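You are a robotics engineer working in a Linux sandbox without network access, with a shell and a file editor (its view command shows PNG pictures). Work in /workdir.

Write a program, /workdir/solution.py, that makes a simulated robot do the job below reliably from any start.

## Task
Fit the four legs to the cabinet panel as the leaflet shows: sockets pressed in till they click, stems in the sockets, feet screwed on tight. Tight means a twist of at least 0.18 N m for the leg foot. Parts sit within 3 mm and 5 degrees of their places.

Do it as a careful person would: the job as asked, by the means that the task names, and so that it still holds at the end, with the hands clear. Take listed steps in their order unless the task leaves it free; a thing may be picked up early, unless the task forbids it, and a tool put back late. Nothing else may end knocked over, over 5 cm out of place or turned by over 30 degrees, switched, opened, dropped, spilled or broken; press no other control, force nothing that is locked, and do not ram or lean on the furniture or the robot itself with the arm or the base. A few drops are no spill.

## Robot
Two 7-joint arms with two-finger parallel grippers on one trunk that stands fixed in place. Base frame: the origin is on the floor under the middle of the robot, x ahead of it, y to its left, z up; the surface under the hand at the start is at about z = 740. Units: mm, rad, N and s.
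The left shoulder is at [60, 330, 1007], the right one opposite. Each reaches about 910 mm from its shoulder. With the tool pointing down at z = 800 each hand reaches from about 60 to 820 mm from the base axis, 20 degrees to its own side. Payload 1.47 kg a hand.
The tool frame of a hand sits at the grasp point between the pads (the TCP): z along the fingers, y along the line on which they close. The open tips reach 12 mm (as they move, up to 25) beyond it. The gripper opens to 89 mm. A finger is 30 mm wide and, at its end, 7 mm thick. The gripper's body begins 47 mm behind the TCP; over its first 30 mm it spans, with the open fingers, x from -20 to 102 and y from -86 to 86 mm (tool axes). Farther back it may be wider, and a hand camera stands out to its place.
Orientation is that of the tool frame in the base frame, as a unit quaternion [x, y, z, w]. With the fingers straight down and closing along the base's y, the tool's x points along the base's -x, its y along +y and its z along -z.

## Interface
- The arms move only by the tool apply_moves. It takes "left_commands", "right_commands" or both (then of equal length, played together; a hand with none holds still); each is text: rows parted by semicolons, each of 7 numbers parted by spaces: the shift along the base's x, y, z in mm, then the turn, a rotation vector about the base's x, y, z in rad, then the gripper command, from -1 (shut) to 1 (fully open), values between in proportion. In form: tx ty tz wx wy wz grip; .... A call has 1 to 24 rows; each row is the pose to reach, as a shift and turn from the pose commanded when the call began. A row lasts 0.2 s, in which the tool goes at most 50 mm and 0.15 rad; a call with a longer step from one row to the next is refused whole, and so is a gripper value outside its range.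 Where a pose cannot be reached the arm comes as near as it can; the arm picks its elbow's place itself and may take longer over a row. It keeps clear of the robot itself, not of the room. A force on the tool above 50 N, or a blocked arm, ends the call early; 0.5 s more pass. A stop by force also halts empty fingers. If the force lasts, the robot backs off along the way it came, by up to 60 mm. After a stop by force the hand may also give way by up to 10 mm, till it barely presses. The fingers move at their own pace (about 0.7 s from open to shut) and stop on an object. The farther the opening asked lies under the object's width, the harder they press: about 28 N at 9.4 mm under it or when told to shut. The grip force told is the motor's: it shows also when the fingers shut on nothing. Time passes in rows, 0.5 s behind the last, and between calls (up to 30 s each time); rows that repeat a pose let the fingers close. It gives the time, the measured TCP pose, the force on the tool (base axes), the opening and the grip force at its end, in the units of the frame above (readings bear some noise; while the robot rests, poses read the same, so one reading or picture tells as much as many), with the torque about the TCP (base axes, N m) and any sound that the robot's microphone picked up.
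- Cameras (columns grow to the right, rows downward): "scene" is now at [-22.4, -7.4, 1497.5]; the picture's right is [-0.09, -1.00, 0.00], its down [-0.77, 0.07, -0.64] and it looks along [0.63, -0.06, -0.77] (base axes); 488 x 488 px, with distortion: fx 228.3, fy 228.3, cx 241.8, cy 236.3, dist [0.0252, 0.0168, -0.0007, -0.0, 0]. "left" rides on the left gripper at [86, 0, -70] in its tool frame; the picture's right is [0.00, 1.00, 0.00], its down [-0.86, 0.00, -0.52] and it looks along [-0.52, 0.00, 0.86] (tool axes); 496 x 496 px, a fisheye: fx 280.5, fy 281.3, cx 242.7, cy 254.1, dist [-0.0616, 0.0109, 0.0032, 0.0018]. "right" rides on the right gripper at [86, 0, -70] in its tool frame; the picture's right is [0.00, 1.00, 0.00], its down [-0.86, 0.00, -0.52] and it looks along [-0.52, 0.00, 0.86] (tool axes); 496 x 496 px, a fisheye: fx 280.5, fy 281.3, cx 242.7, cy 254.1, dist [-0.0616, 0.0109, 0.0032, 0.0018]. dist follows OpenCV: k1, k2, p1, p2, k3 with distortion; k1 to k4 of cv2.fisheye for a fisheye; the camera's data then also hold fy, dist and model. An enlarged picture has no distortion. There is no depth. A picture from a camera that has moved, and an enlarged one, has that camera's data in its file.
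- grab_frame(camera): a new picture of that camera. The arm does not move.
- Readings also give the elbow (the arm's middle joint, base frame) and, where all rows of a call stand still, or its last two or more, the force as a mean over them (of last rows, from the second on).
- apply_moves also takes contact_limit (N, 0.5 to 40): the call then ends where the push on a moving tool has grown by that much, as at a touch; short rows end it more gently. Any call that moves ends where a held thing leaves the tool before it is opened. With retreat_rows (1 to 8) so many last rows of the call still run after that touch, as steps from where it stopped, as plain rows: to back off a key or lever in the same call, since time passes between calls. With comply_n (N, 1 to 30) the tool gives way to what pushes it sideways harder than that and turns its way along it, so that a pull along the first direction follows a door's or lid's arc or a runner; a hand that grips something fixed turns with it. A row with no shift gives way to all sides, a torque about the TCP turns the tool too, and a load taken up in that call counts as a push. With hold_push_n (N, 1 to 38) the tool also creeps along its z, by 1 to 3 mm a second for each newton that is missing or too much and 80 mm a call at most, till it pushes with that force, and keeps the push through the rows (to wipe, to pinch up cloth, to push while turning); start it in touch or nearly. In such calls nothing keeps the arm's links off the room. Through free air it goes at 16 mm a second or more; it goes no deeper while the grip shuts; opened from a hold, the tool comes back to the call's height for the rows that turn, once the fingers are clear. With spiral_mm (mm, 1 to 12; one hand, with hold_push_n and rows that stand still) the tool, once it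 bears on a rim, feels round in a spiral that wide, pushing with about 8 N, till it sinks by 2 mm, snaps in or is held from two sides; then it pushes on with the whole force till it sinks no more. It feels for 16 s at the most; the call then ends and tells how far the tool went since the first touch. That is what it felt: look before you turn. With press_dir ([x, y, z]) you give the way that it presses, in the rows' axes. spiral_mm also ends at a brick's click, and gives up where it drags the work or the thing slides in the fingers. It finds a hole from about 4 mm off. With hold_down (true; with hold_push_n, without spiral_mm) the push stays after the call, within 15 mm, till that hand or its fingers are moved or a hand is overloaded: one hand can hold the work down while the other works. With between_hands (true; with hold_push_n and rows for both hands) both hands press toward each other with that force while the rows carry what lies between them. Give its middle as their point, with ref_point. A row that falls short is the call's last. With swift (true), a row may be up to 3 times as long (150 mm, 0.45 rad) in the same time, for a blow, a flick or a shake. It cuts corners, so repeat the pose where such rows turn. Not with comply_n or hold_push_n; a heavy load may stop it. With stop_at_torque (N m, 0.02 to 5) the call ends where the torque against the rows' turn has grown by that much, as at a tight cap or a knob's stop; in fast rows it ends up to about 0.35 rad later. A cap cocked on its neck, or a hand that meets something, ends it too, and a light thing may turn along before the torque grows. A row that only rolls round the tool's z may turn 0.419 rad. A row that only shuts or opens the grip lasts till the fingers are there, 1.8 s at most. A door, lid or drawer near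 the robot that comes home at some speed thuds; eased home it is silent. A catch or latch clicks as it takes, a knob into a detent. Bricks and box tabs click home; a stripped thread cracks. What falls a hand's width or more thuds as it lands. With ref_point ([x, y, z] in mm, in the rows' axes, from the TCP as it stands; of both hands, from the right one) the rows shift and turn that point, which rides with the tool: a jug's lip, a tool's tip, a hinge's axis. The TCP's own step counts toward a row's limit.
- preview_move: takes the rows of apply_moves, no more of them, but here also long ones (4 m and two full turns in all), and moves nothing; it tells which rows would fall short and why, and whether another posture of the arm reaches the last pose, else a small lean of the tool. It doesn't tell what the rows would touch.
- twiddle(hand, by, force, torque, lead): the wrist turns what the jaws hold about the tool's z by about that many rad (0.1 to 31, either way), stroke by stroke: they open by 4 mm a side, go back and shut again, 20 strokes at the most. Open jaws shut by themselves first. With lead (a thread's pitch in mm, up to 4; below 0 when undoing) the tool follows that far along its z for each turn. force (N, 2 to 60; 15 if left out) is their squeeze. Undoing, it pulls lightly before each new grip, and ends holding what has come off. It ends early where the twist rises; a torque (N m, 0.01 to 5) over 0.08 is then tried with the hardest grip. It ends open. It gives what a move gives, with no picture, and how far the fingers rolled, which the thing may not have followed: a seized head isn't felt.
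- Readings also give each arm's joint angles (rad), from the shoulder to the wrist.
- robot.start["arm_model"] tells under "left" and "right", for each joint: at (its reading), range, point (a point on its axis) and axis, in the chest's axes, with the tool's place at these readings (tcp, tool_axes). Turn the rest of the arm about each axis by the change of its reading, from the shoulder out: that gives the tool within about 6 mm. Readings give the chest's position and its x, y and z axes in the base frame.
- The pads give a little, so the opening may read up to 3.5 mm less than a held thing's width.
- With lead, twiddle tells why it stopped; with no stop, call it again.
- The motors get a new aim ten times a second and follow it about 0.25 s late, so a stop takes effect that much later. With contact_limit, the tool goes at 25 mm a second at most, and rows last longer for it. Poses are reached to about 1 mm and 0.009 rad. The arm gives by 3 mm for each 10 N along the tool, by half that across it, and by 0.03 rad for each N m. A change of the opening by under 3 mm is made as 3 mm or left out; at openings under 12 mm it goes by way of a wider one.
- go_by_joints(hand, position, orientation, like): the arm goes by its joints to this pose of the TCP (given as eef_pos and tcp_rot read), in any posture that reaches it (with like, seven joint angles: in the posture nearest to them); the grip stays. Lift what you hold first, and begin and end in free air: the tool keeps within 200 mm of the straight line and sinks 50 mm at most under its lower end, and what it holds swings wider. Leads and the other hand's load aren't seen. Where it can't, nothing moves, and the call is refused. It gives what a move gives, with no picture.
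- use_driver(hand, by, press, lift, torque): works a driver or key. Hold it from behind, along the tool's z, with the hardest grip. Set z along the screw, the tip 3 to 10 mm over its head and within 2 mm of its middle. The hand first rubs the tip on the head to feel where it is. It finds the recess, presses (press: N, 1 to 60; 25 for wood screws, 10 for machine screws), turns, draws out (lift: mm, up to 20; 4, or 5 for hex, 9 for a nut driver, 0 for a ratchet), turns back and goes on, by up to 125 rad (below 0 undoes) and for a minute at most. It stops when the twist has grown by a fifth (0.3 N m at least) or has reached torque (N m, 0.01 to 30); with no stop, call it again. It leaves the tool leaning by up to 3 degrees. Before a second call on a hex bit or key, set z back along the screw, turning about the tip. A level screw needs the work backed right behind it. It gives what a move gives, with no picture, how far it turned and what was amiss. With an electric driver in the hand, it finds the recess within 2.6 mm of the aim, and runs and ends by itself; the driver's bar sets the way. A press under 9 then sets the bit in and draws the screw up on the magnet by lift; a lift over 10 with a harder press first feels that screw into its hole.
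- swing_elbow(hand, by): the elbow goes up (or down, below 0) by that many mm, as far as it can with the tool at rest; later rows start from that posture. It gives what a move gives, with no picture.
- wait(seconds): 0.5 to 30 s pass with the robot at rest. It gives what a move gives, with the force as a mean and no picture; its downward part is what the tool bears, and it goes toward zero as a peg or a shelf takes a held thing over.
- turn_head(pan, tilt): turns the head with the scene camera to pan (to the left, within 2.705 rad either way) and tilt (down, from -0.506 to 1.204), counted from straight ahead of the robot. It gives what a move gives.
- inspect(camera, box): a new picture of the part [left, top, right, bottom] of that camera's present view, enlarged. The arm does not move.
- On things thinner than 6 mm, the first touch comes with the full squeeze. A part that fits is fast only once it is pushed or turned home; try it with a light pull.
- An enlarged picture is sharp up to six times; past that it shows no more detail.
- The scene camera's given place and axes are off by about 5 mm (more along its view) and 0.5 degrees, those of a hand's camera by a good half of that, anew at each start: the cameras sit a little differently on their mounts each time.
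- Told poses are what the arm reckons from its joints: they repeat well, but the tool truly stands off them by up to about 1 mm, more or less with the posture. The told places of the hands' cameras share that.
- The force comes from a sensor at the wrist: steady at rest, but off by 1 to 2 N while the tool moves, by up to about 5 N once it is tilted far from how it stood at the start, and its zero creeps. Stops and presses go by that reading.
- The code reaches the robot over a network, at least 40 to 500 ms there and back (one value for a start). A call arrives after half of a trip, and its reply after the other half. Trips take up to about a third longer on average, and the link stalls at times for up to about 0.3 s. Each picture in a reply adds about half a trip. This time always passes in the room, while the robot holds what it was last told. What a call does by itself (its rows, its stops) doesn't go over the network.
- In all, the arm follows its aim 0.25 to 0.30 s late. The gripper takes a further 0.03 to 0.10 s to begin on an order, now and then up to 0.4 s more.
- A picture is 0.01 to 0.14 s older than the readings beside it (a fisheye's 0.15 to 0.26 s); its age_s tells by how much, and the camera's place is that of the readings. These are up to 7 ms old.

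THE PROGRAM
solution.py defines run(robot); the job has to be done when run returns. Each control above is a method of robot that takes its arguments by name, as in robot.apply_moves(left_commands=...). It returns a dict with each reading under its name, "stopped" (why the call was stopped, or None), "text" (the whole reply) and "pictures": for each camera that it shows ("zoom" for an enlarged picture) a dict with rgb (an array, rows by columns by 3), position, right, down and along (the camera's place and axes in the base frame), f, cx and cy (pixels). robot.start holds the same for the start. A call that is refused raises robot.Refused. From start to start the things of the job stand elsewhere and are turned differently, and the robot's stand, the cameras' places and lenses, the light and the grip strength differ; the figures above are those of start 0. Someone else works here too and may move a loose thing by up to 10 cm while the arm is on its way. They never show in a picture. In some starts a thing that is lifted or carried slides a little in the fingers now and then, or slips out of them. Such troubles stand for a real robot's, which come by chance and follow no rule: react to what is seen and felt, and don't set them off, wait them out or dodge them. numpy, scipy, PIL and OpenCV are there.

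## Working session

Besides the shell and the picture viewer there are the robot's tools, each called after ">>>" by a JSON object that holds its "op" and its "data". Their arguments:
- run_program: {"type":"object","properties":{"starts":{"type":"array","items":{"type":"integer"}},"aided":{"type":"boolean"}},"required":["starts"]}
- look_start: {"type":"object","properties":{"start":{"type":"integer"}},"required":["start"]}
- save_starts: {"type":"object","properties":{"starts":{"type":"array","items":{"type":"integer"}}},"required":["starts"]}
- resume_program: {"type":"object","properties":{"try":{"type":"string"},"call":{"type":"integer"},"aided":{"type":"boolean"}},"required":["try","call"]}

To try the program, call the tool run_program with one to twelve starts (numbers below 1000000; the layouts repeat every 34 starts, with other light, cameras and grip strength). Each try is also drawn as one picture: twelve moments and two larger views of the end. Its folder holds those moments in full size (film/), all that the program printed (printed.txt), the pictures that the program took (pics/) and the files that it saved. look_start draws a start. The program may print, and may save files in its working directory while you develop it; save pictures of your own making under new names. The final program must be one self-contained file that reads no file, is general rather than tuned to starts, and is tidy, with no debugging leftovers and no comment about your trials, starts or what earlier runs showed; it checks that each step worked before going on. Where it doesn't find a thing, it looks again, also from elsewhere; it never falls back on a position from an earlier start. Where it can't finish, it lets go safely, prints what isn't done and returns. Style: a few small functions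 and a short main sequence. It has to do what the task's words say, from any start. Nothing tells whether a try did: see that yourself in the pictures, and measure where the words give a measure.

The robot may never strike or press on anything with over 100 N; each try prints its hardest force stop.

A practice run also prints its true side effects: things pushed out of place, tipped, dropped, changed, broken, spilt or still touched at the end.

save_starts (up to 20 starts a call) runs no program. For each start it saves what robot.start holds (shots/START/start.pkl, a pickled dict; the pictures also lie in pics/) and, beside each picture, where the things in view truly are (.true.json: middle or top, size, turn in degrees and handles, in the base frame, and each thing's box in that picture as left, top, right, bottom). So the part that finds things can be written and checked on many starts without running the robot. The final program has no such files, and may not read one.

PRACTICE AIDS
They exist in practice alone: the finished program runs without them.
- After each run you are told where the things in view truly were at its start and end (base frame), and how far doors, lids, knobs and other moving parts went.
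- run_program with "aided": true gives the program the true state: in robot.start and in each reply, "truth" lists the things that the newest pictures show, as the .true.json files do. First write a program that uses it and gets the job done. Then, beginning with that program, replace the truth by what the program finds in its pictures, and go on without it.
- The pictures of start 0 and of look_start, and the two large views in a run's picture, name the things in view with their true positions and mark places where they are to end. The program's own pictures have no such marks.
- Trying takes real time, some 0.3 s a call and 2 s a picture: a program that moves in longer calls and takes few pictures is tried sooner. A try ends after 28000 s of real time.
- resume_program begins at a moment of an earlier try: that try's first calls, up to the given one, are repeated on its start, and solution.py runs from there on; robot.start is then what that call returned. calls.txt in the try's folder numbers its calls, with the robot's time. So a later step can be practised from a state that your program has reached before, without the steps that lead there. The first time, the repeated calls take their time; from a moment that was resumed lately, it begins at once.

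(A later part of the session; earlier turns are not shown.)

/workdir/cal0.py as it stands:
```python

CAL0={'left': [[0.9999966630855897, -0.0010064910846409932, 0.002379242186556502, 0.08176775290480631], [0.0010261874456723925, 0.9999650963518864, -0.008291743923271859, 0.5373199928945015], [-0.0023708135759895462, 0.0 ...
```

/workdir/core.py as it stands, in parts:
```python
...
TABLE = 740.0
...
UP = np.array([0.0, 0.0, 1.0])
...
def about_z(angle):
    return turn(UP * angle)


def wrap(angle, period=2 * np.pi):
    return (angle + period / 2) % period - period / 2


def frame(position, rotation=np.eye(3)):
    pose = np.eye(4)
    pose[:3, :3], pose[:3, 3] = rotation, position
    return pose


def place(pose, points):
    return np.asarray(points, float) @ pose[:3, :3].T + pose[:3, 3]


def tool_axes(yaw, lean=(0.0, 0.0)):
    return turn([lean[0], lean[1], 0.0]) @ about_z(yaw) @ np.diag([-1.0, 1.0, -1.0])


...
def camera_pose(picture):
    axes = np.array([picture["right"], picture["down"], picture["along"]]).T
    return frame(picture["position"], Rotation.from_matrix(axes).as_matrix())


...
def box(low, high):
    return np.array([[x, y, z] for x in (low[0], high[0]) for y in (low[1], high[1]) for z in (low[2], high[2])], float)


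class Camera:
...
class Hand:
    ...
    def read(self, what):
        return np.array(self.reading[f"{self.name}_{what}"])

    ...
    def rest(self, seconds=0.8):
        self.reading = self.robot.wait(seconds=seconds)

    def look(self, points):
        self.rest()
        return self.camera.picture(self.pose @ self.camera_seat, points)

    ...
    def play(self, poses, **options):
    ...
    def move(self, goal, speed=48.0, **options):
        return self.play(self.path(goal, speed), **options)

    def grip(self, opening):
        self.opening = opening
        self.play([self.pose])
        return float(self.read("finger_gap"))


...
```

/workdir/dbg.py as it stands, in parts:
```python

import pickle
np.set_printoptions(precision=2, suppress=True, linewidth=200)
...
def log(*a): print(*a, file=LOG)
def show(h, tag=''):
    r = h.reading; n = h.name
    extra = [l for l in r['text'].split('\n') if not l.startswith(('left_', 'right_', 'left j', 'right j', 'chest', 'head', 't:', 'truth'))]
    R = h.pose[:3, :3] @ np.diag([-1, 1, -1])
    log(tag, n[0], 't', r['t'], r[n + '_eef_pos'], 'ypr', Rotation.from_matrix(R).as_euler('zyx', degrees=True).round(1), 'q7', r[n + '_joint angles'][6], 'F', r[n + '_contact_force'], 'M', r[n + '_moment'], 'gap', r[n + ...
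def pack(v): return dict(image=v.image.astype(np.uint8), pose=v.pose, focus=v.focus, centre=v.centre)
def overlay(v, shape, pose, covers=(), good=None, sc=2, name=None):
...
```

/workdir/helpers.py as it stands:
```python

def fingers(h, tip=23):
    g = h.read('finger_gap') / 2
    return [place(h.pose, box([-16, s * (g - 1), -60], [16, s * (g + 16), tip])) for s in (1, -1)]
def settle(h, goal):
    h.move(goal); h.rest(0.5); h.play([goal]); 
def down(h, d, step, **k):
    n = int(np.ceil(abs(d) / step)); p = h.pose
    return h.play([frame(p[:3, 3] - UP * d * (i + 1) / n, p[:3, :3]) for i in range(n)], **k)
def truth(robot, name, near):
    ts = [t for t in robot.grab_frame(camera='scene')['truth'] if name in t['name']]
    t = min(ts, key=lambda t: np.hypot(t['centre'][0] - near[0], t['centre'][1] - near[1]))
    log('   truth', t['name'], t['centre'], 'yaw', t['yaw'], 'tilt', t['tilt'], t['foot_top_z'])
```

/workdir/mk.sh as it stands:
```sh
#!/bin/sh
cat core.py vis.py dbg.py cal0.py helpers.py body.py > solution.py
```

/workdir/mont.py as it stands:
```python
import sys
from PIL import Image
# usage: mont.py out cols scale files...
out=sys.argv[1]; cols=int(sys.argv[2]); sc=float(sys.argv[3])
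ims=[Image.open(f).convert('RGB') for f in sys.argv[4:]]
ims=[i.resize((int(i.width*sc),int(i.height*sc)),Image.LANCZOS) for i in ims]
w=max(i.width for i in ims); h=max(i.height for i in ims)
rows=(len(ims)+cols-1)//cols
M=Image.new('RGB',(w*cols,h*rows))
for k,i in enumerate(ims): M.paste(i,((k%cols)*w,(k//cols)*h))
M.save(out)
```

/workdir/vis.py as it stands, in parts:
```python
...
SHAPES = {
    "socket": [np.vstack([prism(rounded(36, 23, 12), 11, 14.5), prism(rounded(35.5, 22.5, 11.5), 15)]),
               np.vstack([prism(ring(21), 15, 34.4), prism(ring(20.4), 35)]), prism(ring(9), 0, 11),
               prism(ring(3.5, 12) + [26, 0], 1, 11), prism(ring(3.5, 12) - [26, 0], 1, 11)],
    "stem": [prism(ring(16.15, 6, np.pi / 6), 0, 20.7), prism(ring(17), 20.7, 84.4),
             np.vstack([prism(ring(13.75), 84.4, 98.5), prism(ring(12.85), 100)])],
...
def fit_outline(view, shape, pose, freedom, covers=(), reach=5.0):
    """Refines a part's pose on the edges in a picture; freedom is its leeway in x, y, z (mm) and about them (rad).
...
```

```bash
cd /workdir && cat > body.py <<'E'
def run(robot):
    h = Hand(robot, 'left')
    down(h, 4, 2); show(h, 'near')
    h.play([h.pose] * 20, hold_push_n=37, comply_n=2); show(h, f'push')
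    h.play([h.pose] * 15, hold_push_n=1, comply_n=1); show(h, f'relax')
    down(h, -5, 1); show(h, 'pull')
    down(h, 5, 1); show(h, 'back')
    h.grip(70); show(h, 'open')
    down(h, -10, 30); show(h, 'up 10')
    down(h, -70, 30); show(h, 'up')
    h.move(frame([200, 620, 1030], tool_axes(2.2)))
    truth(robot, 'socket', [540, 90])
    h = Hand(robot, 'right'); h.rest(0.5)
    h.camera = Camera.__new__(Camera); h.camera.robot = robot; h.camera.name = 'right'; h.camera.lens = robot.grab_frame(camera='right')['pictures']['right']; h.camera.mount_error = np.array(CAL0['right'])
    h.camera_seat = np.linalg.inv(h.pose) @ camera_pose(h.camera.lens)
    h.opening = 60
    S = frame([520, -342, TABLE], about_z(np.radians(154)))
    yaw = np.radians(180)
    h.move(frame([520, -342, 900], tool_axes(yaw)))
    v = h.look(place(S, box([-40, -40, 0], [40, 40, 100])))
    S, b, g = fit_outline(v, SHAPES['stem'], S, [10, 10, 0, 0, 0, .3]); log('S', S[:3, 3], g.mean())
    G = frame(S[:3, 3] + [0, 0, 65], tool_axes(yaw))
    h.move(frame(G[:3, 3] + UP * 15, G[:3, :3])); settle(h, G); show(h, 'at')
    h.grip(0); show(h, 'shut')
    held = np.linalg.inv(h.pose) @ S; log(held)
    h.move(frame([520, -342, 930], tool_axes(yaw)))
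    K = frame([540, 90, 760], about_z(np.pi / 2))
    h.move(frame([540, 90, 795 + 65 + 30], tool_axes(np.pi + 0.6)))
    v = h.look(np.vstack([place(h.pose @ held, box([-20, -20, 0], [20, 20, 100])), place(K, box([-40, -28, 0], [40, 28, 35]))]))
    P, b, g = fit_outline(v, SHAPES['stem'], h.pose @ held, [3, 3, 3, .03, .03, .1], fingers(h, 25), 3)
    overlay(v, SHAPES['stem'], P, fingers(h, 25), g, name='ov1.png')
    held = np.linalg.inv(h.pose) @ P; log(held, g.mean())
    cov = fingers(h, 25) + [place(P, x) for x in SHAPES['stem']]
    K, b, g = fit_outline(v, SHAPES['socket'][:2], K, [3, 3, 0, 0, 0, 0.02], cov, 3); log(K, g.mean())
    overlay(v, SHAPES['socket'][:2], K, cov, g, name='ov2.png')
    # the hexagon's flats face along the long axis: model stem has flats facing its x
    a = wrap(np.arctan2(P[1, 0], P[0, 0]) - np.arctan2(K[1, 0], K[0, 0]), np.pi / 3); log('turn', np.degrees(a))
    T = frame(K[:3, 3] + UP * 38, about_z(np.arctan2(P[1, 0], P[0, 0]) - a))
    settle(h, T @ np.linalg.inv(held)); h.rest(0.5); show(h, 'pre'); log(T @ np.linalg.inv(held))
    for i in range(14):
        down(h, 2, 2); show(h, 'step')
        if abs(h.read('contact_force')[2]) > 6: break
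    for f in (8, 16, 24, 37):
        h.play([h.pose] * 10, hold_push_n=f, comply_n=2); show(h, f'push {f}')
    h.play([h.pose] * 15, hold_push_n=1, comply_n=1); show(h, f'relax')
    down(h, -5, 1); show(h, 'pull')
    down(h, 5, 1); show(h, 'back')
    h.grip(70); show(h, 'open')
    down(h, -70, 30); show(h, 'up')
    h.opening = 80
    S = frame([646, -327, TABLE])
    h.move(frame([646, -327, 930], tool_axes(yaw)))
    truth(robot, 'stem', [540, 90])
    h.move(frame([646, -327, 860], tool_axes(yaw)))
    v = h.look(place(S, box([-50, -50, 0], [50, 50, 30])))
    S, b, g = fit_outline(v, SHAPES['foot'], S, [10, 10, 0, 0, 0, 0]); log('S', S[:3, 3], g.mean())
    G = frame(S[:3, 3] + [0, 0, 30], tool_axes(yaw))
    h.move(frame(G[:3, 3] + UP * 15, G[:3, :3])); settle(h, G); show(h, 'at')
    h.grip(0); show(h, 'shut')
    held = np.linalg.inv(h.pose) @ S; log(held)
    h.move(frame([646, -327, 940], tool_axes(yaw)))
    h.move(frame([540, 90, 940], tool_axes(np.pi + 0.6)))
    K = frame([540, 90, 775], T[:3, :3])
    v = h.look(np.vstack([place(h.pose @ held, box([-28, -28, 0], [28, 28, 30])), place(K, box([-20, -20, 0], [20, 20, 100]))]))
    P, b, g = fit_outline(v, SHAPES['foot'], h.pose @ held, [3, 3, 3, .02, .02, 0], fingers(h, 22), 3)
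    overlay(v, SHAPES['foot'], P, fingers(h, 22), g, name='ov3.png')
    held = np.linalg.inv(h.pose) @ P; log(held, g.mean())
    cov = fingers(h, 22) + [place(P, x) for x in SHAPES['foot']]
    K, b, g = fit_outline(v, SHAPES['stem'][1:], K, [3, 3, 1, 0, 0, 0], cov, 3); log(K, g.mean())
    overlay(v, SHAPES['stem'][1:], K, cov, g, name='ov4.png')
    T = frame(K[:3, 3] + UP * 103, about_z(np.arctan2(P[1, 0], P[0, 0])))
    settle(h, T @ np.linalg.inv(held)); h.rest(0.5); show(h, 'pre'); log(T @ np.linalg.inv(held))
E
./mk.sh
```

```text
(no output)
```

>>> {"op": "resume_program", "data": {"try": "009_start0", "call": 63, "aided": true}}

```text
start 0: the program ran to its end; ended at 167 s after 60 calls; force stops 0; side effects: leg foot2 is still touched; picture: runs/012_start0/film.png
truly, at the start (base frame, mm): leg stem middle [723.0, -472.0, 790.0], turned -67.0 degrees; leg stem middle [459.0, -544.0, 790.0], turned -87.0 degrees; leg stem middle [767.0, -230.0, 790.0], turned -145.0 degrees; leg stem middle [520.0, -342.0, 790.0], turned 154.0 degrees; leg socket middle [519.0, 245.0, 757.0], turned 4.0 degrees; leg foot middle [447.0, -42.0, 755.0], turned -111.0 degrees; leg socket middle [542.0, 443.0, 757.0], turned 104.0 degrees; leg foot middle [437.0, -449.0, 755.0], turned -90.0 degrees; leg socket middle [639.0, 227.0, 757.0], turned 3.0 degrees; leg foot middle [646.0, -327.0, 755.0], turned 157.0 degrees; leg socket middle [516.0, 329.0, 757.0], turned 35.0 degrees; leg foot middle [736.0, -343.0, 755.0], turned 78.0 degrees
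truly, at the end (base frame, mm): leg stem middle [723.0, -472.0, 790.0], turned -67.0 degrees; leg stem middle [459.0, -544.0, 790.0], turned -87.0 degrees; leg stem middle [767.0, -230.0, 790.0], turned -145.0 degrees; leg stem middle [540.0, 90.0, 825.0], turned -151.0 degrees; leg socket middle [540.0, 90.0, 778.0], turned 90.0 degrees; leg foot middle [447.0, -42.0, 755.0], turned -111.0 degrees; leg socket middle [542.0, 443.0, 757.0], turned 104.0 degrees; leg foot middle [437.0, -449.0, 755.0], turned -90.0 degrees; leg socket middle [639.0, 227.0, 757.0], turned 3.0 degrees; leg foot middle [541.0, 90.0, 892.0], turned -169.0 degrees; leg socket middle [516.0, 329.0, 757.0], turned 35.0 degrees; leg foot middle [736.0, -343.0, 755.0], turned 78.0 degrees; cabinet leg leaflet middle [941.0, -76.0, 873.0], turned -96.0 degrees
```

```bash
cd /workdir && cat runs/012_start0/log.txt | cut -c1-250; tail -3 runs/012_start0/calls.txt; python3 mont.py tmp/a.png 2 0.6 runs/012_start0/ov?.png
```

```text
near l t 80.1 [539.4, 90.6, 810.4] ypr [180.   -0.6  -0.5] q7 0.316 F [-0.6, 0.5, 0.4] M [0.02, 0.06, 0.03] gap 38.5 27.9 stop None []
push l t 84.7 [539.6, 90.4, 799.5] ypr [180.   -0.9  -0.1] q7 0.319 F [0.6, -0.4, 36.5] M [0.14, 0.15, 0.04] gap 38.5 28.0 stop None ['heard: snap']
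relax l t 88.3 [539.4, 90.4, 799.6] ypr [179.9  -1.1  -0.1] q7 0.326 F [2.1, -0.5, -0.8] M [-0.31, 0.08, -0.05] gap 38.5 27.8 stop None []
pull l t 89.9 [539.2, 90.4, 799.7] ypr [179.9  -1.4  -0.1] q7 0.328 F [6.4, -3.1, -10.6] M [-0.09, -0.13, -0.04] gap 38.5 27.8 stop None []
back l t 91.5 [539.2, 90.4, 799.7] ypr [179.9  -1.4  -0.1] q7 0.328 F [0.4, 0.0, -0.5] M [-0.24, 0.03, -0.11] gap 38.5 27.8 stop None []
open l t 92.7 [539.1, 90.6, 799.8] ypr [180.   -1.4  -0.3] q7 0.325 F [0.2, 0.0, 0.0] M [0.01, 0.02, 0.0] gap 69.6 0.0 stop None []
up 10 l t 93.5 [538.9, 90.8, 809.6] ypr [179.9  -1.5  -0.3] q7 0.332 F [0.3, -0.1, -0.1] M [0.0, 0.05, 0.0] gap 69.6 0.0 stop None []
up l t 94.7 [539.4, 90.9, 880.4] ypr [179.9  -1.5  -0.3] q7 0.375 F [0.5, -0.1, 0.3] M [0.02, 0.06, 0.0] gap 69.6 0.1 stop None []
   truth leg socket [540.0, 90.0, 778.0] yaw 90.0 tilt 1 [760.0, 796.0]
S [ 519.22 -341.22  740.  ] 1.0
at r t 110.0 [518.9, -341.2, 804.8] ypr [-180.    -0.1    0.3] q7 -0.241 F [0.4, 0.1, 0.5] M [-0.01, 0.06, 0.01] gap 59.8 0.0 stop None []
shut r t 111.7 [519.1, -341.4, 805.2] ypr [179.9  -0.1   0.3] q7 -0.241 F [0.3, 0.1, 0.2] M [0.0, 0.05, 0.0] gap 33.9 28.3 stop None []
[[-0.9  -0.44  0.   -0.01]
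 [-0.44  0.9  -0.01  0.21]
 [ 0.   -0.01 -1.   65.2 ]
 [ 0.    0.    0.    1.  ]]
[[-0.87 -0.5  -0.01  1.34]
 [-0.5   0.87 -0.   -0.69]
 [ 0.01  0.   -1.   64.98]
 [ 0.    0.    0.    1.  ]] 0.7532467532467533
[[ -0.    -1.    -0.   539.55]
 [  1.    -0.    -0.    91.51]
 [  0.    -0.     1.   760.  ]
 [  0.     0.     0.     1.  ]] 1.0
turn -25.698971558346464
pre r t 122.2 [539.9, 90.0, 863.1] ypr [-119.7    0.4   -0.1] q7 -0.431 F [0.2, -0.2, -0.4] M [0.04, 0.02, 0.01] gap 33.6 27.1 stop None []
[[  0.5    0.87  -0.   539.78]
 [  0.87  -0.5   -0.    90.28]
 [ -0.01  -0.    -1.   862.98]
 [  0.     0.     0.     1.  ]]
step r t 123.0 [540.0, 90.4, 860.7] ypr [-119.7    0.4   -0.1] q7 -0.431 F [0.4, 0.0, 0.0] M [0.0, 0.05, 0.0] gap 33.6 26.8 stop None []
step r t 124.0 [540.2, 90.4, 858.8] ypr [-119.7    0.4   -0.1] q7 -0.431 F [0.2, -0.2, -0.1] M [0.03, 0.03, 0.02] gap 33.6 27.0 stop None []
step r t 124.8 [540.2, 90.4, 858.3] ypr [-119.7    0.4   -0.1] q7 -0.431 F [-0.6, -0.8, 1.5] M [0.02, 0.04, 0.02] gap 33.6 26.9 stop None []
step r t 125.6 [540.1, 90.3, 857.5] ypr [-119.7    0.4   -0.1] q7 -0.433 F [-1.3, -1.7, 4.4] M [0.02, 0.09, 0.03] gap 33.6 26.7 stop None []
step r t 126.4 [540.1, 90.2, 857.4] ypr [-119.7    0.4   -0.1] q7 -0.433 F [-2.3, -2.4, 6.6] M [-0.02, 0.13, 0.04] gap 33.6 26.9 stop None []
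push 8 r t 129.0 [539.6, 90.0, 840.3] ypr [-119.7    0.4    0. ] q7 -0.436 F [-1.8, -2.3, 8.0] M [-0.02, 0.19, 0.03] gap 33.6 27.4 stop None []
push 16 r t 131.6 [539.3, 89.8, 840.2] ypr [-119.6   -0.2    0.4] q7 -0.435 F [-0.4, -0.5, 15.1] M [-0.1, 0.07, 0.04] gap 33.6 26.6 stop None []
push 24 r t 134.3 [539.3, 89.5, 840.0] ypr [-119.6   -0.6    0.9] q7 -0.44 F [-1.5, -1.1, 23.5] M [-0.03, 0.11, 0.04] gap 33.6 26.6 stop None []
push 37 r t 136.9 [539.1, 89.4, 836.8] ypr [-119.5   -1.2    1.5] q7 -0.443 F [-1.2, -1.1, 34.6] M [0.09, 0.08, 0.07] gap 33.6 26.9 stop None []
relax r t 140.5 [538.2, 89.1, 836.8] ypr [-120.    -1.3    0.6] q7 -0.421 F [0.2, 0.4, 1.2] M [0.03, 0.08, 0.01] gap 33.6 27.2 stop None []
pull r t 142.1 [538.3, 89.4, 842.5] ypr [-120.    -1.3    0.6] q7 -0.419 F [0.0, 0.2, -0.1] M [0.03, 0.06, 0.0] gap 33.6 27.3 stop None []
back r t 143.7 [538.6, 89.3, 836.8] ypr [-120.    -1.3    0.6] q7 -0.419 F [0.4, -0.1, -0.2] M [0.03, 0.04, 0.0] gap 33.6 27.4 stop None []
open r t 144.9 [538.6, 89.3, 836.8] ypr [-120.    -1.3    0.6] q7 -0.419 F [0.3, -0.2, 0.2] M [0.02, 0.05, 0.0] gap 70.3 0.1 stop None []
up r t 146.1 [538.6, 88.6, 906.1] ypr [-120.    -1.3    0.5] q7 -0.403 F [0.6, -0.2, -0.2] M [0.03, 0.09, 0.0] gap 70.3 0.0 stop None []
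   truth leg stem [540.0, 90.0, 825.0] yaw -151.0 tilt 0 [775.0, 875.0]
S [ 645.57 -326.3   740.  ] 0.9281437125748503
at r t 155.7 [646.1, -326.8, 770.4] ypr [179.9   0.1   0.2] q7 -0.255 F [0.3, 0.0, 0.1] M [-0.01, 0.04, 0.0] gap 80.5 0.1 stop None []
shut r t 157.4 [646.2, -326.5, 770.6] ypr [-179.8    0.1    0.2] q7 -0.257 F [0.3, -0.2, 0.4] M [0.02, 0.03, 0.0] gap 51.4 27.5 stop None []
[[ 1.    0.   -0.   -0.57]
 [ 0.   -1.   -0.   -0.08]
 [-0.    0.   -1.   30.6 ]
 [ 0.    0.    0.    1.  ]]
[[ 1.    0.   -0.02  0.68]
 [ 0.   -1.   -0.   -0.72]
 [-0.02  0.   -1.   29.82]
 [ 0.    0.    0.    1.  ]] 0.9577464788732394
[[ -0.86   0.5    0.   539.6 ]
 [ -0.5   -0.86  -0.    91.03]
 [ -0.    -0.     1.   774.83]
 [  0.     0.     0.     1.  ]] 0.99
pre r t 167.2 [540.4, 90.2, 907.2] ypr [-145.8    1.    -0.4] q7 0.014 F [0.2, -0.2, 0.0] M [0.02, 0.04, 0.0] gap 51.4 28.0 stop None []
[[  0.83   0.56  -0.01 539.86]
 [  0.56  -0.83  -0.01  90.3 ]
 [ -0.02  -0.    -1.   907.66]
 [  0.     0.     0.     1.  ]]
121 165.3 s wait
122 166.1 s apply_moves
123 167.2 s wait
```

View /workdir/tmp/a.png

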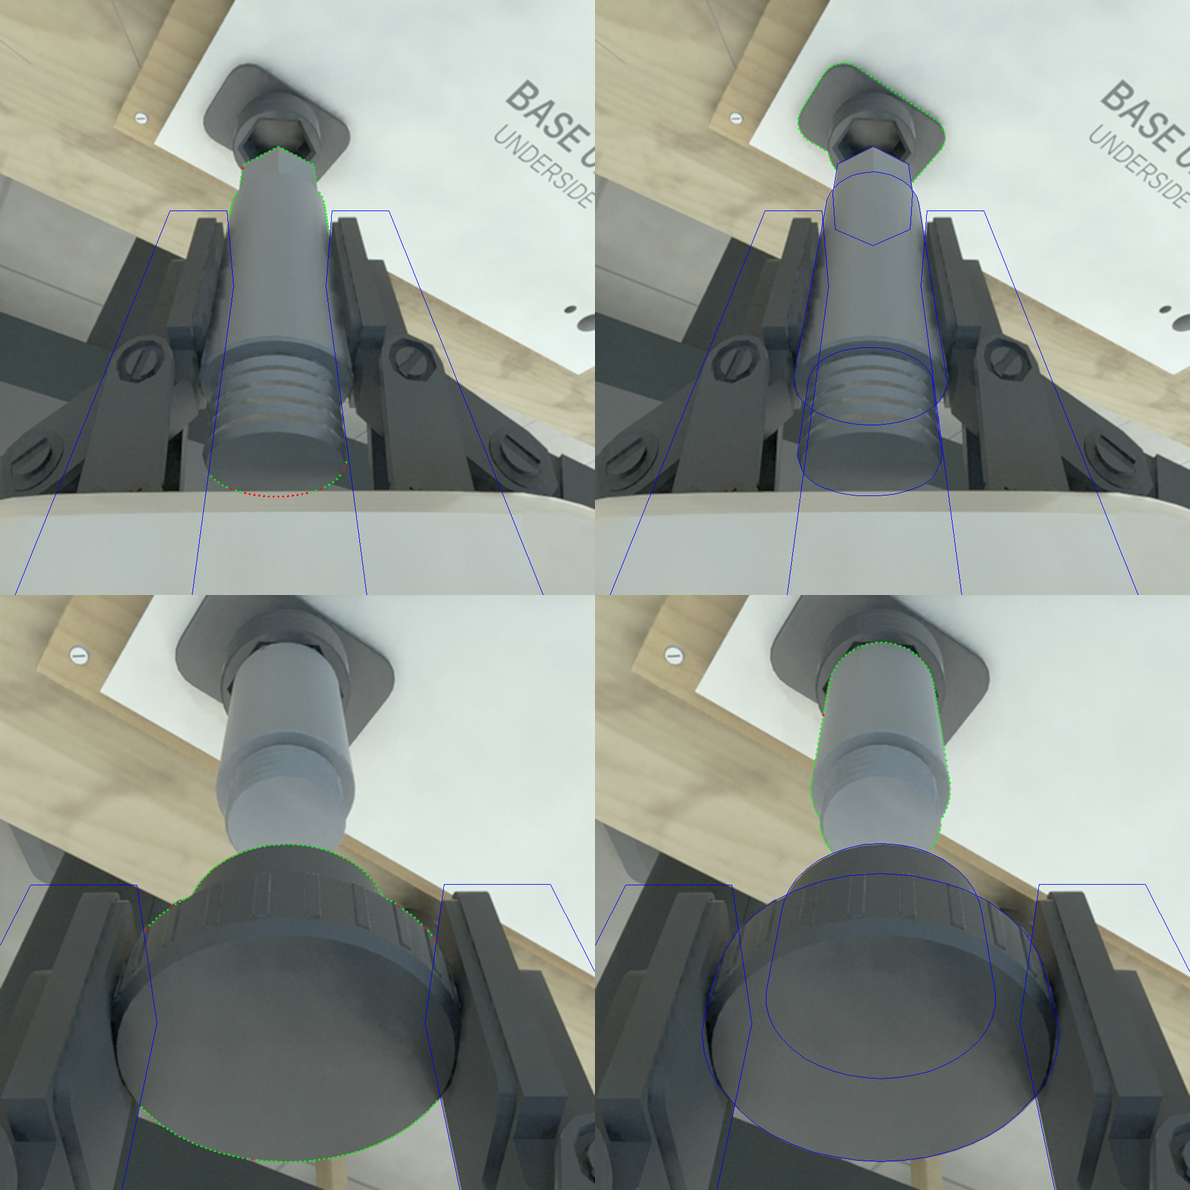

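```bash
cd /workdir && cat > body.py <<'E'
def run(robot):
    h = Hand(robot, 'right'); h.rest(0.5); show(h)
    for i in range(10):
        down(h, 1.5, 1.5); show(h, 'step')
        if abs(h.read('contact_force')[2]) > 3: break
    h.play([h.pose] * 10, hold_push_n=5, comply_n=1); show(h, f'push')
    for i in range(4):
        h.reading = robot.twiddle(hand='right', by=31, lead=3, torque=0.3, force=15); show(h, 'twiddle')
        log([(t['centre'], t['yaw'], t['tilt'], t['foot_top_z']) for t in robot.grab_frame(camera='right')['truth'] if 'foot' in t['name'] and t['centre'][2] > 800])
        if h.reading['stopped']: break
    h.grip(80)
    down(h, -70, 30); show(h, 'up')
    h.move(frame([200, -620, 1030], tool_axes(-2.2)))
    truth(robot, 'foot', [540, 90])
E
./mk.sh
```

```text
(no output)
```

>>> {"op": "resume_program", "data": {"try": "012_start0", "call": 123, "aided": true}}

```text
start 0: the program ran to its end; ended at 289 s after 15 calls; force stops 0; side effects: none; picture: runs/013_start0/film.png
truly, at the start (base frame, mm): leg stem middle [723.0, -472.0, 790.0], turned -67.0 degrees; leg stem middle [459.0, -544.0, 790.0], turned -87.0 degrees; leg stem middle [767.0, -230.0, 790.0], turned -145.0 degrees; leg stem middle [520.0, -342.0, 790.0], turned 154.0 degrees; leg socket middle [519.0, 245.0, 757.0], turned 4.0 degrees; leg foot middle [447.0, -42.0, 755.0], turned -111.0 degrees; leg socket middle [542.0, 443.0, 757.0], turned 104.0 degrees; leg foot middle [437.0, -449.0, 755.0], turned -90.0 degrees; leg socket middle [639.0, 227.0, 757.0], turned 3.0 degrees; leg foot middle [646.0, -327.0, 755.0], turned 157.0 degrees; leg socket middle [516.0, 329.0, 757.0], turned 35.0 degrees; leg foot middle [736.0, -343.0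, 755.0], turned 78.0 degrees
truly, at the end (base frame, mm): leg stem middle [723.0, -472.0, 790.0], turned -67.0 degrees; leg stem middle [459.0, -544.0, 790.0], turned -87.0 degrees; leg stem middle [767.0, -230.0, 790.0], turned -145.0 degrees; leg stem middle [540.0, 90.0, 825.0], turned -151.0 degrees; leg socket middle [540.0, 90.0, 778.0], turned 90.0 degrees; leg foot middle [447.0, -42.0, 755.0], turned -111.0 degrees; leg socket middle [542.0, 443.0, 757.0], turned 104.0 degrees; leg foot middle [437.0, -449.0, 755.0], turned -90.0 degrees; leg socket middle [639.0, 227.0, 757.0], turned 3.0 degrees; leg foot middle [540.0, 90.0, 875.0], turned -170.0 degrees; leg socket middle [516.0, 329.0, 757.0], turned 35.0 degrees; leg foot middle [736.0, -343.0, 755.0], turned 78.0 degrees
```

```bash
cd /workdir && cat runs/013_start0/log.txt | cut -c1-700
```

```text
 r t 168.3 [539.8, 89.8, 908.0] ypr [-144.9    1.6    0.2] q7 -0.007 F [0.1, -0.3, -0.1] M [0.04, 0.0, 0.0] gap 51.4 28.0 stop None []
step r t 169.1 [540.2, 89.7, 905.6] ypr [-144.9    1.6    0.2] q7 -0.009 F [0.2, -0.1, 0.0] M [0.01, 0.02, 0.01] gap 51.4 27.9 stop None []
step r t 169.9 [539.8, 89.9, 904.4] ypr [-144.9    1.6    0.2] q7 -0.009 F [0.3, -0.2, 0.1] M [0.02, 0.04, 0.0] gap 51.4 27.4 stop None []
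step r t 170.9 [540.0, 90.5, 903.3] ypr [-144.8    1.6    0.2] q7 -0.009 F [0.4, 0.7, 0.1] M [0.11, 0.05, 0.01] gap 51.4 28.0 stop None []
step r t 171.7 [540.0, 90.5, 903.3] ypr [-144.8    1.6    0.2] q7 -0.009 F [0.2, 1.1, 1.6] M [0.2, 0.06, 0.01] gap 51.4 28.0 stop None []
step r t 172.5 [540.2, 90.4, 903.2] ypr [-144.8    1.6    0.2] q7 -0.009 F [-0.7, 0.6, 4.3] M [0.16, 0.12, 0.01] gap 51.4 27.8 stop None []
push r t 175.1 [540.3, 90.6, 903.2] ypr [-144.9    1.6    0.1] q7 -0.007 F [0.2, 0.1, 4.2] M [0.11, 0.09, 0.01] gap 51.4 27.7 stop None []
twiddle r t 238.1 [543.4, 90.7, 901.0] ypr [44.9  1.2 -0. ] q7 2.925 F [0.6, -0.1, 0.2] M [0.01, 0.08, 0.0] gap 64.4 0.0 stop None ['fingers rolled: 18.675', 'strokes: 7']
[([539.0, 90.0, 879.0], -155.0, 1, [863.0, 894.0])]
twiddle r t 281.6 [542.8, 90.9, 899.3] ypr [-158.8    1.1   -0.1] q7 0.389 F [0.4, -0.2, 0.0] M [0.01, 0.05, -0.02] gap 64.8 0.1 stop the twist at the wrist rose to the torque asked for ['fingers rolled: 6.301', 'strokes: 5', 'stopped: the twist at the wrist rose to the torque asked for']
[([540.0, 90.0, 875.0], -170.0, 0, [860.0, 890.0])]
up r t 284.0 [542.5, 90.6, 970.4] ypr [-158.9    1.2    0. ] q7 0.386 F [0.6, 0.0, -0.1] M [0.0, 0.08, 0.0] gap 80.1 0.0 stop None []
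   truth leg foot [540.0, 90.0, 875.0] yaw -170.0 tilt 0 [860.0, 890.0]
```

```bash
cd /workdir && sed -i "s/log(tag, n\[0\], 't', r\['t'\],/log(tag, n[0], 't', r['t'], '(%.0f)' % (time.time() - T0),/; s/^import pickle$/import pickle, time\nT0 = time.time()/" dbg.py && cat > body.py <<'E'
def foot(robot):
    log([(t['centre'], t['yaw'], t['tilt'], t['foot_top_z']) for t in robot.grab_frame(camera='right')['truth'] if 'foot' in t['name'] and t['centre'][2] > 800])
def roll(h, by, step=0.41, **k):
    n = int(np.ceil(abs(by) / step)); p = h.pose
    return h.play([p @ frame([0, 0, 0], about_z(by * (i + 1) / n)) for i in range(n)], **k)
def text(self, poses, base):
    grip = np.clip(self.opening / 44.5 - 1, -1, 1)
    rows = [[*(p[:3, 3] - base[:3, 3]), *Rotation.from_matrix(p[:3, :3] @ base[:3, :3].T).as_rotvec(), grip] for p in poses]
    return {self.name + "_commands": ";".join(" ".join(f"{v:.4f}" for v in row) for row in rows)}
def allow(h):
    log([l for l in h.reading['text'].split('\n') if 'allow' in l])
def run(robot):
    h = Hand(robot, 'right'); h.rest(0.5); show(h)
    p = h.pose
    h.move(frame([540, 90.6, 906], tool_axes(np.radians(-145))))
    h.play([h.pose] * 10, hold_push_n=5, comply_n=1); show(h, f'push')
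    for i in range(8):
        q = h.read('joint angles')[6]
        ok = roll(h, 2.9 - q, hold_push_n=4, stop_at_torque=0.25); show(h, 'roll'); allow(h); foot(robot)
        if not ok: break
        h.play([h.pose] * 4, hold_push_n=1, comply_n=1); show(h, 'relax')
        h.grip(66); show(h, 'open')
        roll(h, -5.8); show(h, 'back'); allow(h)
        h.grip(0); show(h, 'shut')
    for i in range(8):
        roll(h, 0.03); show(h, 'more')
    foot(robot)
    h.grip(80); show(h, 'open')
    down(h, -70, 30); show(h, 'up')
    h.move(frame([200, -620, 1030], tool_axes(-2.2)))
    truth(robot, 'foot', [540, 90])
E
./mk.sh
```

```text
(no output)
```

>>> {"op": "resume_program", "data": {"try": "012_start0", "call": 123, "aided": true}}

```text
start 0: the program ran to its end; ended at 235 s after 42 calls; force stops 0; side effects: none; picture: runs/014_start0/film.png
truly, at the start (base frame, mm): leg stem middle [723.0, -472.0, 790.0], turned -67.0 degrees; leg stem middle [459.0, -544.0, 790.0], turned -87.0 degrees; leg stem middle [767.0, -230.0, 790.0], turned -145.0 degrees; leg stem middle [520.0, -342.0, 790.0], turned 154.0 degrees; leg socket middle [519.0, 245.0, 757.0], turned 4.0 degrees; leg foot middle [447.0, -42.0, 755.0], turned -111.0 degrees; leg socket middle [542.0, 443.0, 757.0], turned 104.0 degrees; leg foot middle [437.0, -449.0, 755.0], turned -90.0 degrees; leg socket middle [639.0, 227.0, 757.0], turned 3.0 degrees; leg foot middle [646.0, -327.0, 755.0], turned 157.0 degrees; leg socket middle [516.0, 329.0, 757.0], turned 35.0 degrees; leg foot middle [736.0, -343.0, 755.0], turned 78.0 degrees
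truly, at the end (base frame, mm): leg stem middle [723.0, -472.0, 790.0], turned -67.0 degrees; leg stem middle [459.0, -544.0, 790.0], turned -87.0 degrees; leg stem middle [767.0, -230.0, 790.0], turned -145.0 degrees; leg stem middle [540.0, 90.0, 825.0], turned -153.0 degrees; leg socket middle [540.0, 90.0, 778.0], turned 90.0 degrees; leg foot middle [447.0, -42.0, 755.0], turned -111.0 degrees; leg socket middle [542.0, 443.0, 757.0], turned 104.0 degrees; leg foot middle [437.0, -449.0, 755.0], turned -90.0 degrees; leg socket middle [639.0, 227.0, 757.0], turned 3.0 degrees; leg foot middle [540.0, 90.0, 875.0], turned -172.0 degrees; leg socket middle [516.0, 329.0, 757.0], turned 35.0 degrees; leg foot middle [736.0, -343.0, 755.0], turned 78.0 degrees
```

```bash
cd /workdir && cat runs/014_start0/log.txt | cut -c1-300
```

```text
 r t 168.3 (2) [539.8, 89.8, 908.0] ypr [-144.9    1.6    0.2] q7 -0.007 F [0.1, -0.3, -0.1] M [0.04, 0.0, 0.0] gap 51.4 28.0 stop None []
push r t 171.9 (8) [540.1, 91.2, 903.5] ypr [-144.9    0.5    0.2] q7 0.0 F [-0.2, -1.1, 5.4] M [-0.04, 0.1, 0.01] gap 51.4 28.1 stop None []
roll r t 174.2 (13) [540.8, 89.8, 902.2] ypr [48.5 -0.2 -0.2] q7 2.747 F [2.1, -0.9, 2.5] M [-0.13, -0.18, 0.02] gap 51.4 28.3 stop None []
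["right joints allow a turn about the tool's z of: [0.349, -6.283]"]
[([541.0, 90.0, 886.0], 24.0, 1, [871.0, 901.0])]
relax r t 175.7 (17) [540.8, 89.6, 902.2] ypr [48.9 -0.  -0.1] q7 2.74 F [2.7, -0.7, 0.4] M [-0.16, -0.25, 0.01] gap 51.4 28.1 stop None []
open r t 176.7 (18) [540.2, 90.0, 901.8] ypr [48.9  0.3  0.5] q7 2.735 F [0.4, -0.1, -0.1] M [0.01, 0.04, 0.01] gap 66.1 0.0 stop None []
back r t 180.6 (22) [540.1, 90.0, 902.1] ypr [21.3  0.6  0.2] q7 -2.688 F [-0.1, -0.2, -0.2] M [0.01, -0.01, 0.0] gap 66.1 0.0 stop None []
["right joints allow a turn about the tool's z of: [6.283, -0.524]"]
shut r t 182.6 (25) [540.5, 90.1, 902.3] ypr [21.3  0.6  0.2] q7 -2.688 F [0.4, -0.2, 0.0] M [0.01, 0.05, 0.0] gap 51.4 28.3 stop None []
roll r t 186.5 (33) [540.5, 90.1, 899.8] ypr [60.8  0.3  0.3] q7 2.585 F [0.1, -0.9, 3.4] M [-0.13, 0.09, 0.02] gap 51.4 27.8 stop None []
["right joints allow a turn about the tool's z of: [0.524, -6.109]"]
[([540.0, 89.0, 883.0], 64.0, 1, [868.0, 899.0])]
relax r t 188.0 (36) [540.5, 90.1, 899.8] ypr [61.1  0.4  0.3] q7 2.581 F [0.6, -0.3, 0.5] M [-0.02, 0.04, 0.0] gap 51.4 28.6 stop None []
open r t 189.0 (38) [540.5, 90.1, 899.7] ypr [61.1  0.4  0.3] q7 2.581 F [0.6, -0.1, 0.3] M [0.01, 0.08, 0.0] gap 66.1 0.2 stop None []
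back r t 192.6 (40) [540.6, 89.8, 899.6] ypr [33.5  0.7  0.3] q7 -2.854 F [0.2, -0.2, -0.1] M [-0.01, 0.01, -0.01] gap 66.1 0.0 stop None []
["right joints allow a turn about the tool's z of: [6.283, -0.349]"]
shut r t 194.1 (42) [540.5, 90.1, 900.0] ypr [33.5  0.6  0.4] q7 -2.854 F [0.3, -0.2, 0.2] M [0.01, 0.03, 0.0] gap 51.1 27.7 stop None []
roll r t 198.0 (49) [540.2, 90.0, 897.1] ypr [63.8  0.4  0.3] q7 2.566 F [0.1, 0.0, 2.2] M [-0.04, 0.02, 0.01] gap 51.1 27.9 stop None []
["right joints allow a turn about the tool's z of: [0.524, -6.109]"]
[([540.0, 90.0, 881.0], 95.0, 0, [865.0, 896.0])]
relax r t 199.5 (53) [540.2, 89.9, 897.1] ypr [63.9  0.4  0.3] q7 2.564 F [0.3, -0.1, 0.7] M [0.0, 0.01, 0.0] gap 51.1 28.3 stop None []
open r t 200.5 (55) [540.2, 89.9, 898.1] ypr [63.9  0.4  0.3] q7 2.564 F [0.3, -0.1, 0.1] M [0.01, 0.03, 0.0] gap 65.5 0.1 stop None []
back r t 204.3 (58) [540.4, 90.5, 897.1] ypr [36.   0.6  0.4] q7 -2.859 F [0.0, 0.3, -0.3] M [-0.05, -0.01, 0.01] gap 65.5 0.1 stop None []
["right joints allow a turn about the tool's z of: [6.283, -0.349]"]
shut r t 206.0 (60) [540.1, 90.5, 897.4] ypr [36.   0.6  0.3] q7 -2.857 F [0.5, 0.0, 0.0] M [-0.01, 0.07, 0.0] gap 51.1 27.7 stop None []
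roll r t 209.9 (70) [540.3, 90.0, 894.7] ypr [65.9  0.7  0.1] q7 2.552 F [-0.5, -1.0, 3.4] M [-0.08, 0.13, 0.04] gap 51.1 27.9 stop None []
["right joints allow a turn about the tool's z of: [0.698, -6.109]"]
[([540.0, 90.0, 878.0], 125.0, 0, [863.0, 893.0])]
relax r t 211.4 (73) [540.2, 89.9, 894.8] ypr [66.2  0.7  0.1] q7 2.546 F [0.5, -0.3, 0.5] M [-0.01, 0.06, 0.0] gap 51.1 27.5 stop None []
open r t 212.4 (75) [540.2, 89.9, 894.7] ypr [66.2  0.7  0.1] q7 2.546 F [0.6, -0.2, 0.1] M [0.02, 0.07, 0.0] gap 65.5 0.1 stop None []
back r t 216.0 (77) [540.5, 90.1, 894.9] ypr [38.5  0.4  0.2] q7 -2.875 F [1.0, -0.5, -0.4] M [0.04, 0.14, -0.01] gap 65.5 0.1 stop None []
["right joints allow a turn about the tool's z of: [6.283, -0.175]"]
shut r t 217.7 (79) [539.6, 90.4, 895.3] ypr [38.6  0.5  0.1] q7 -2.876 F [0.6, -0.1, 0.1] M [0.01, 0.09, -0.01] gap 51.4 27.9 stop None []
roll r t 221.5 (86) [540.0, 90.9, 892.6] ypr [106.3   0.8   0.1] q7 1.906 F [-0.7, 0.4, 1.4] M [0.01, 0.13, -0.19] gap 51.4 27.8 stop stopped in row 15 (right hand): the torque grew by the amount asked; the commanded pose is now the measured one ['stopped in row 15 (right hand): the torque grew by t
["right joints allow a turn about the tool's z of: [1.222, -5.411]"]
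[([540.0, 90.0, 875.0], -160.0, 0, [860.0, 890.0])]
more r t 222.4 (88) [540.3, 90.1, 892.4] ypr [104.6   0.9   0.4] q7 1.93 F [0.2, 0.5, 0.3] M [0.07, 0.08, 0.0] gap 51.4 27.7 stop None []
more r t 223.2 (90) [540.3, 90.5, 892.4] ypr [103.1   0.8   0.1] q7 1.958 F [0.6, 0.8, 0.2] M [0.11, 0.03, 0.01] gap 51.4 27.8 stop None []
more r t 224.1 (91) [540.3, 90.5, 892.4] ypr [101.4   0.9   0.2] q7 1.986 F [0.3, 0.5, 0.0] M [0.04, 0.09, 0.0] gap 51.4 27.9 stop None []
more r t 224.9 (92) [539.6, 90.9, 892.4] ypr [100.2   0.7   0.3] q7 2.009 F [0.0, 2.2, 0.0] M [-0.01, 0.14, 0.2] gap 51.4 27.6 stop None []
more r t 225.7 (94) [539.7, 90.9, 892.4] ypr [98.5  0.6  0.2] q7 2.035 F [1.3, 2.5, 0.1] M [0.03, 0.08, 0.33] gap 51.4 27.9 stop None []
more r t 226.5 (95) [539.7, 90.9, 892.4] ypr [96.8  0.7  0.3] q7 2.061 F [1.6, 2.2, 0.1] M [0.03, 0.04, 0.33] gap 51.4 27.6 stop None []
more r t 227.3 (96) [539.6, 90.9, 892.4] ypr [94.9  0.6  0.2] q7 2.093 F [1.8, 2.2, 0.2] M [-0.01, 0.05, 0.32] gap 51.4 28.0 stop None []
more r t 228.1 (98) [539.6, 91.1, 892.4] ypr [94.5  0.6 -0. ] q7 2.105 F [2.3, 1.9, 0.1] M [0.1, 0.07, 0.8] gap 51.4 28.0 stop None []
[([540.0, 90.0, 875.0], -172.0, 0, [860.0, 890.0])]
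open r t 229.2 (100) [540.1, 89.7, 892.1] ypr [92.8  0.6 -0. ] q7 2.131 F [0.5, -0.3, 0.2] M [0.03, 0.07, 0.0] gap 80.1 0.1 stop None []
up r t 230.4 (101) [540.1, 90.0, 962.1] ypr [92.6  0.6 -0. ] q7 2.149 F [0.4, -0.4, 0.1] M [0.06, 0.04, 0.0] gap 80.1 0.2 stop None []
   truth leg foot [540.0, 90.0, 875.0] yaw -172.0 tilt 0 [860.0, 890.0]
```

```bash
cd /workdir && grep -n "217.7" runs/014_start0/calls.txt; cat > body.py <<'E'
def foot(robot):
    log([(t['name'], t['centre'], t['yaw']) for t in robot.grab_frame(camera='right')['truth'] if 'sock' not in t['name'] and t['centre'][2] > 800 and t['centre'][0] < 600])
def roll(h, by, step=0.41, **k):
    n = int(np.ceil(abs(by) / step)); p = h.pose
    return h.play([p @ frame([0, 0, 0], about_z(by * (i + 1) / n)) for i in range(n)], **k)
def run(robot):
    h = Hand(robot, 'right'); show(h)
    roll(h, np.radians(268), hold_push_n=4, stop_at_torque=0.25); show(h, 'roll'); foot(robot)
    for i in range(30):
        roll(h, 0.03); show(h, 'more')
        m = h.read('moment')[2]
        if m > 0.05: foot(robot)
        if m > 0.5: break
    for i in range(12):
        roll(h, -0.03); show(h, 'less'); foot(robot)
    roll(h, 1.0, 0.05, stop_at_torque=0.3); show(h, 'slow'); foot(robot)
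    h.rest(1); show(h)
    h.grip(80); show(h, 'open'); foot(robot)
E
./mk.sh
```

```text
150:150 217.7 s apply_moves
```

>>> {"op": "resume_program", "data": {"try": "014_start0", "call": 150, "aided": true}}

```text
start 0: the program ran to its end; ended at 254 s after 66 calls; force stops 0; side effects: none; picture: runs/015_start0/film.png
truly, at the start (base frame, mm): leg stem middle [723.0, -472.0, 790.0], turned -67.0 degrees; leg stem middle [459.0, -544.0, 790.0], turned -87.0 degrees; leg stem middle [767.0, -230.0, 790.0], turned -145.0 degrees; leg stem middle [520.0, -342.0, 790.0], turned 154.0 degrees; leg socket middle [519.0, 245.0, 757.0], turned 4.0 degrees; leg foot middle [447.0, -42.0, 755.0], turned -111.0 degrees; leg socket middle [542.0, 443.0, 757.0], turned 104.0 degrees; leg foot middle [437.0, -449.0, 755.0], turned -90.0 degrees; leg socket middle [639.0, 227.0, 757.0], turned 3.0 degrees; leg foot middle [646.0, -327.0, 755.0], turned 157.0 degrees; leg socket middle [516.0, 329.0, 757.0], turned 35.0 degrees; leg foot middle [736.0, -343.0, 755.0], turned 78.0 degrees
truly, at the end (base frame, mm): leg stem middle [459.0, -544.0, 790.0], turned -87.0 degrees; leg stem middle [540.0, 90.0, 825.0], turned -152.0 degrees; leg socket middle [540.0, 90.0, 777.0], turned 90.0 degrees; leg foot middle [447.0, -42.0, 755.0], turned -111.0 degrees; leg socket middle [542.0, 443.0, 757.0], turned 104.0 degrees; leg socket middle [639.0, 227.0, 757.0], turned 3.0 degrees; leg foot middle [540.0, 90.0, 875.0], turned -165.0 degrees; leg socket middle [516.0, 329.0, 757.0], turned 35.0 degrees; leg foot middle [736.0, -343.0, 755.0], turned 78.0 degrees; cabinet leg leaflet middle [941.0, -76.0, 873.0], turned -96.0 degrees
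```

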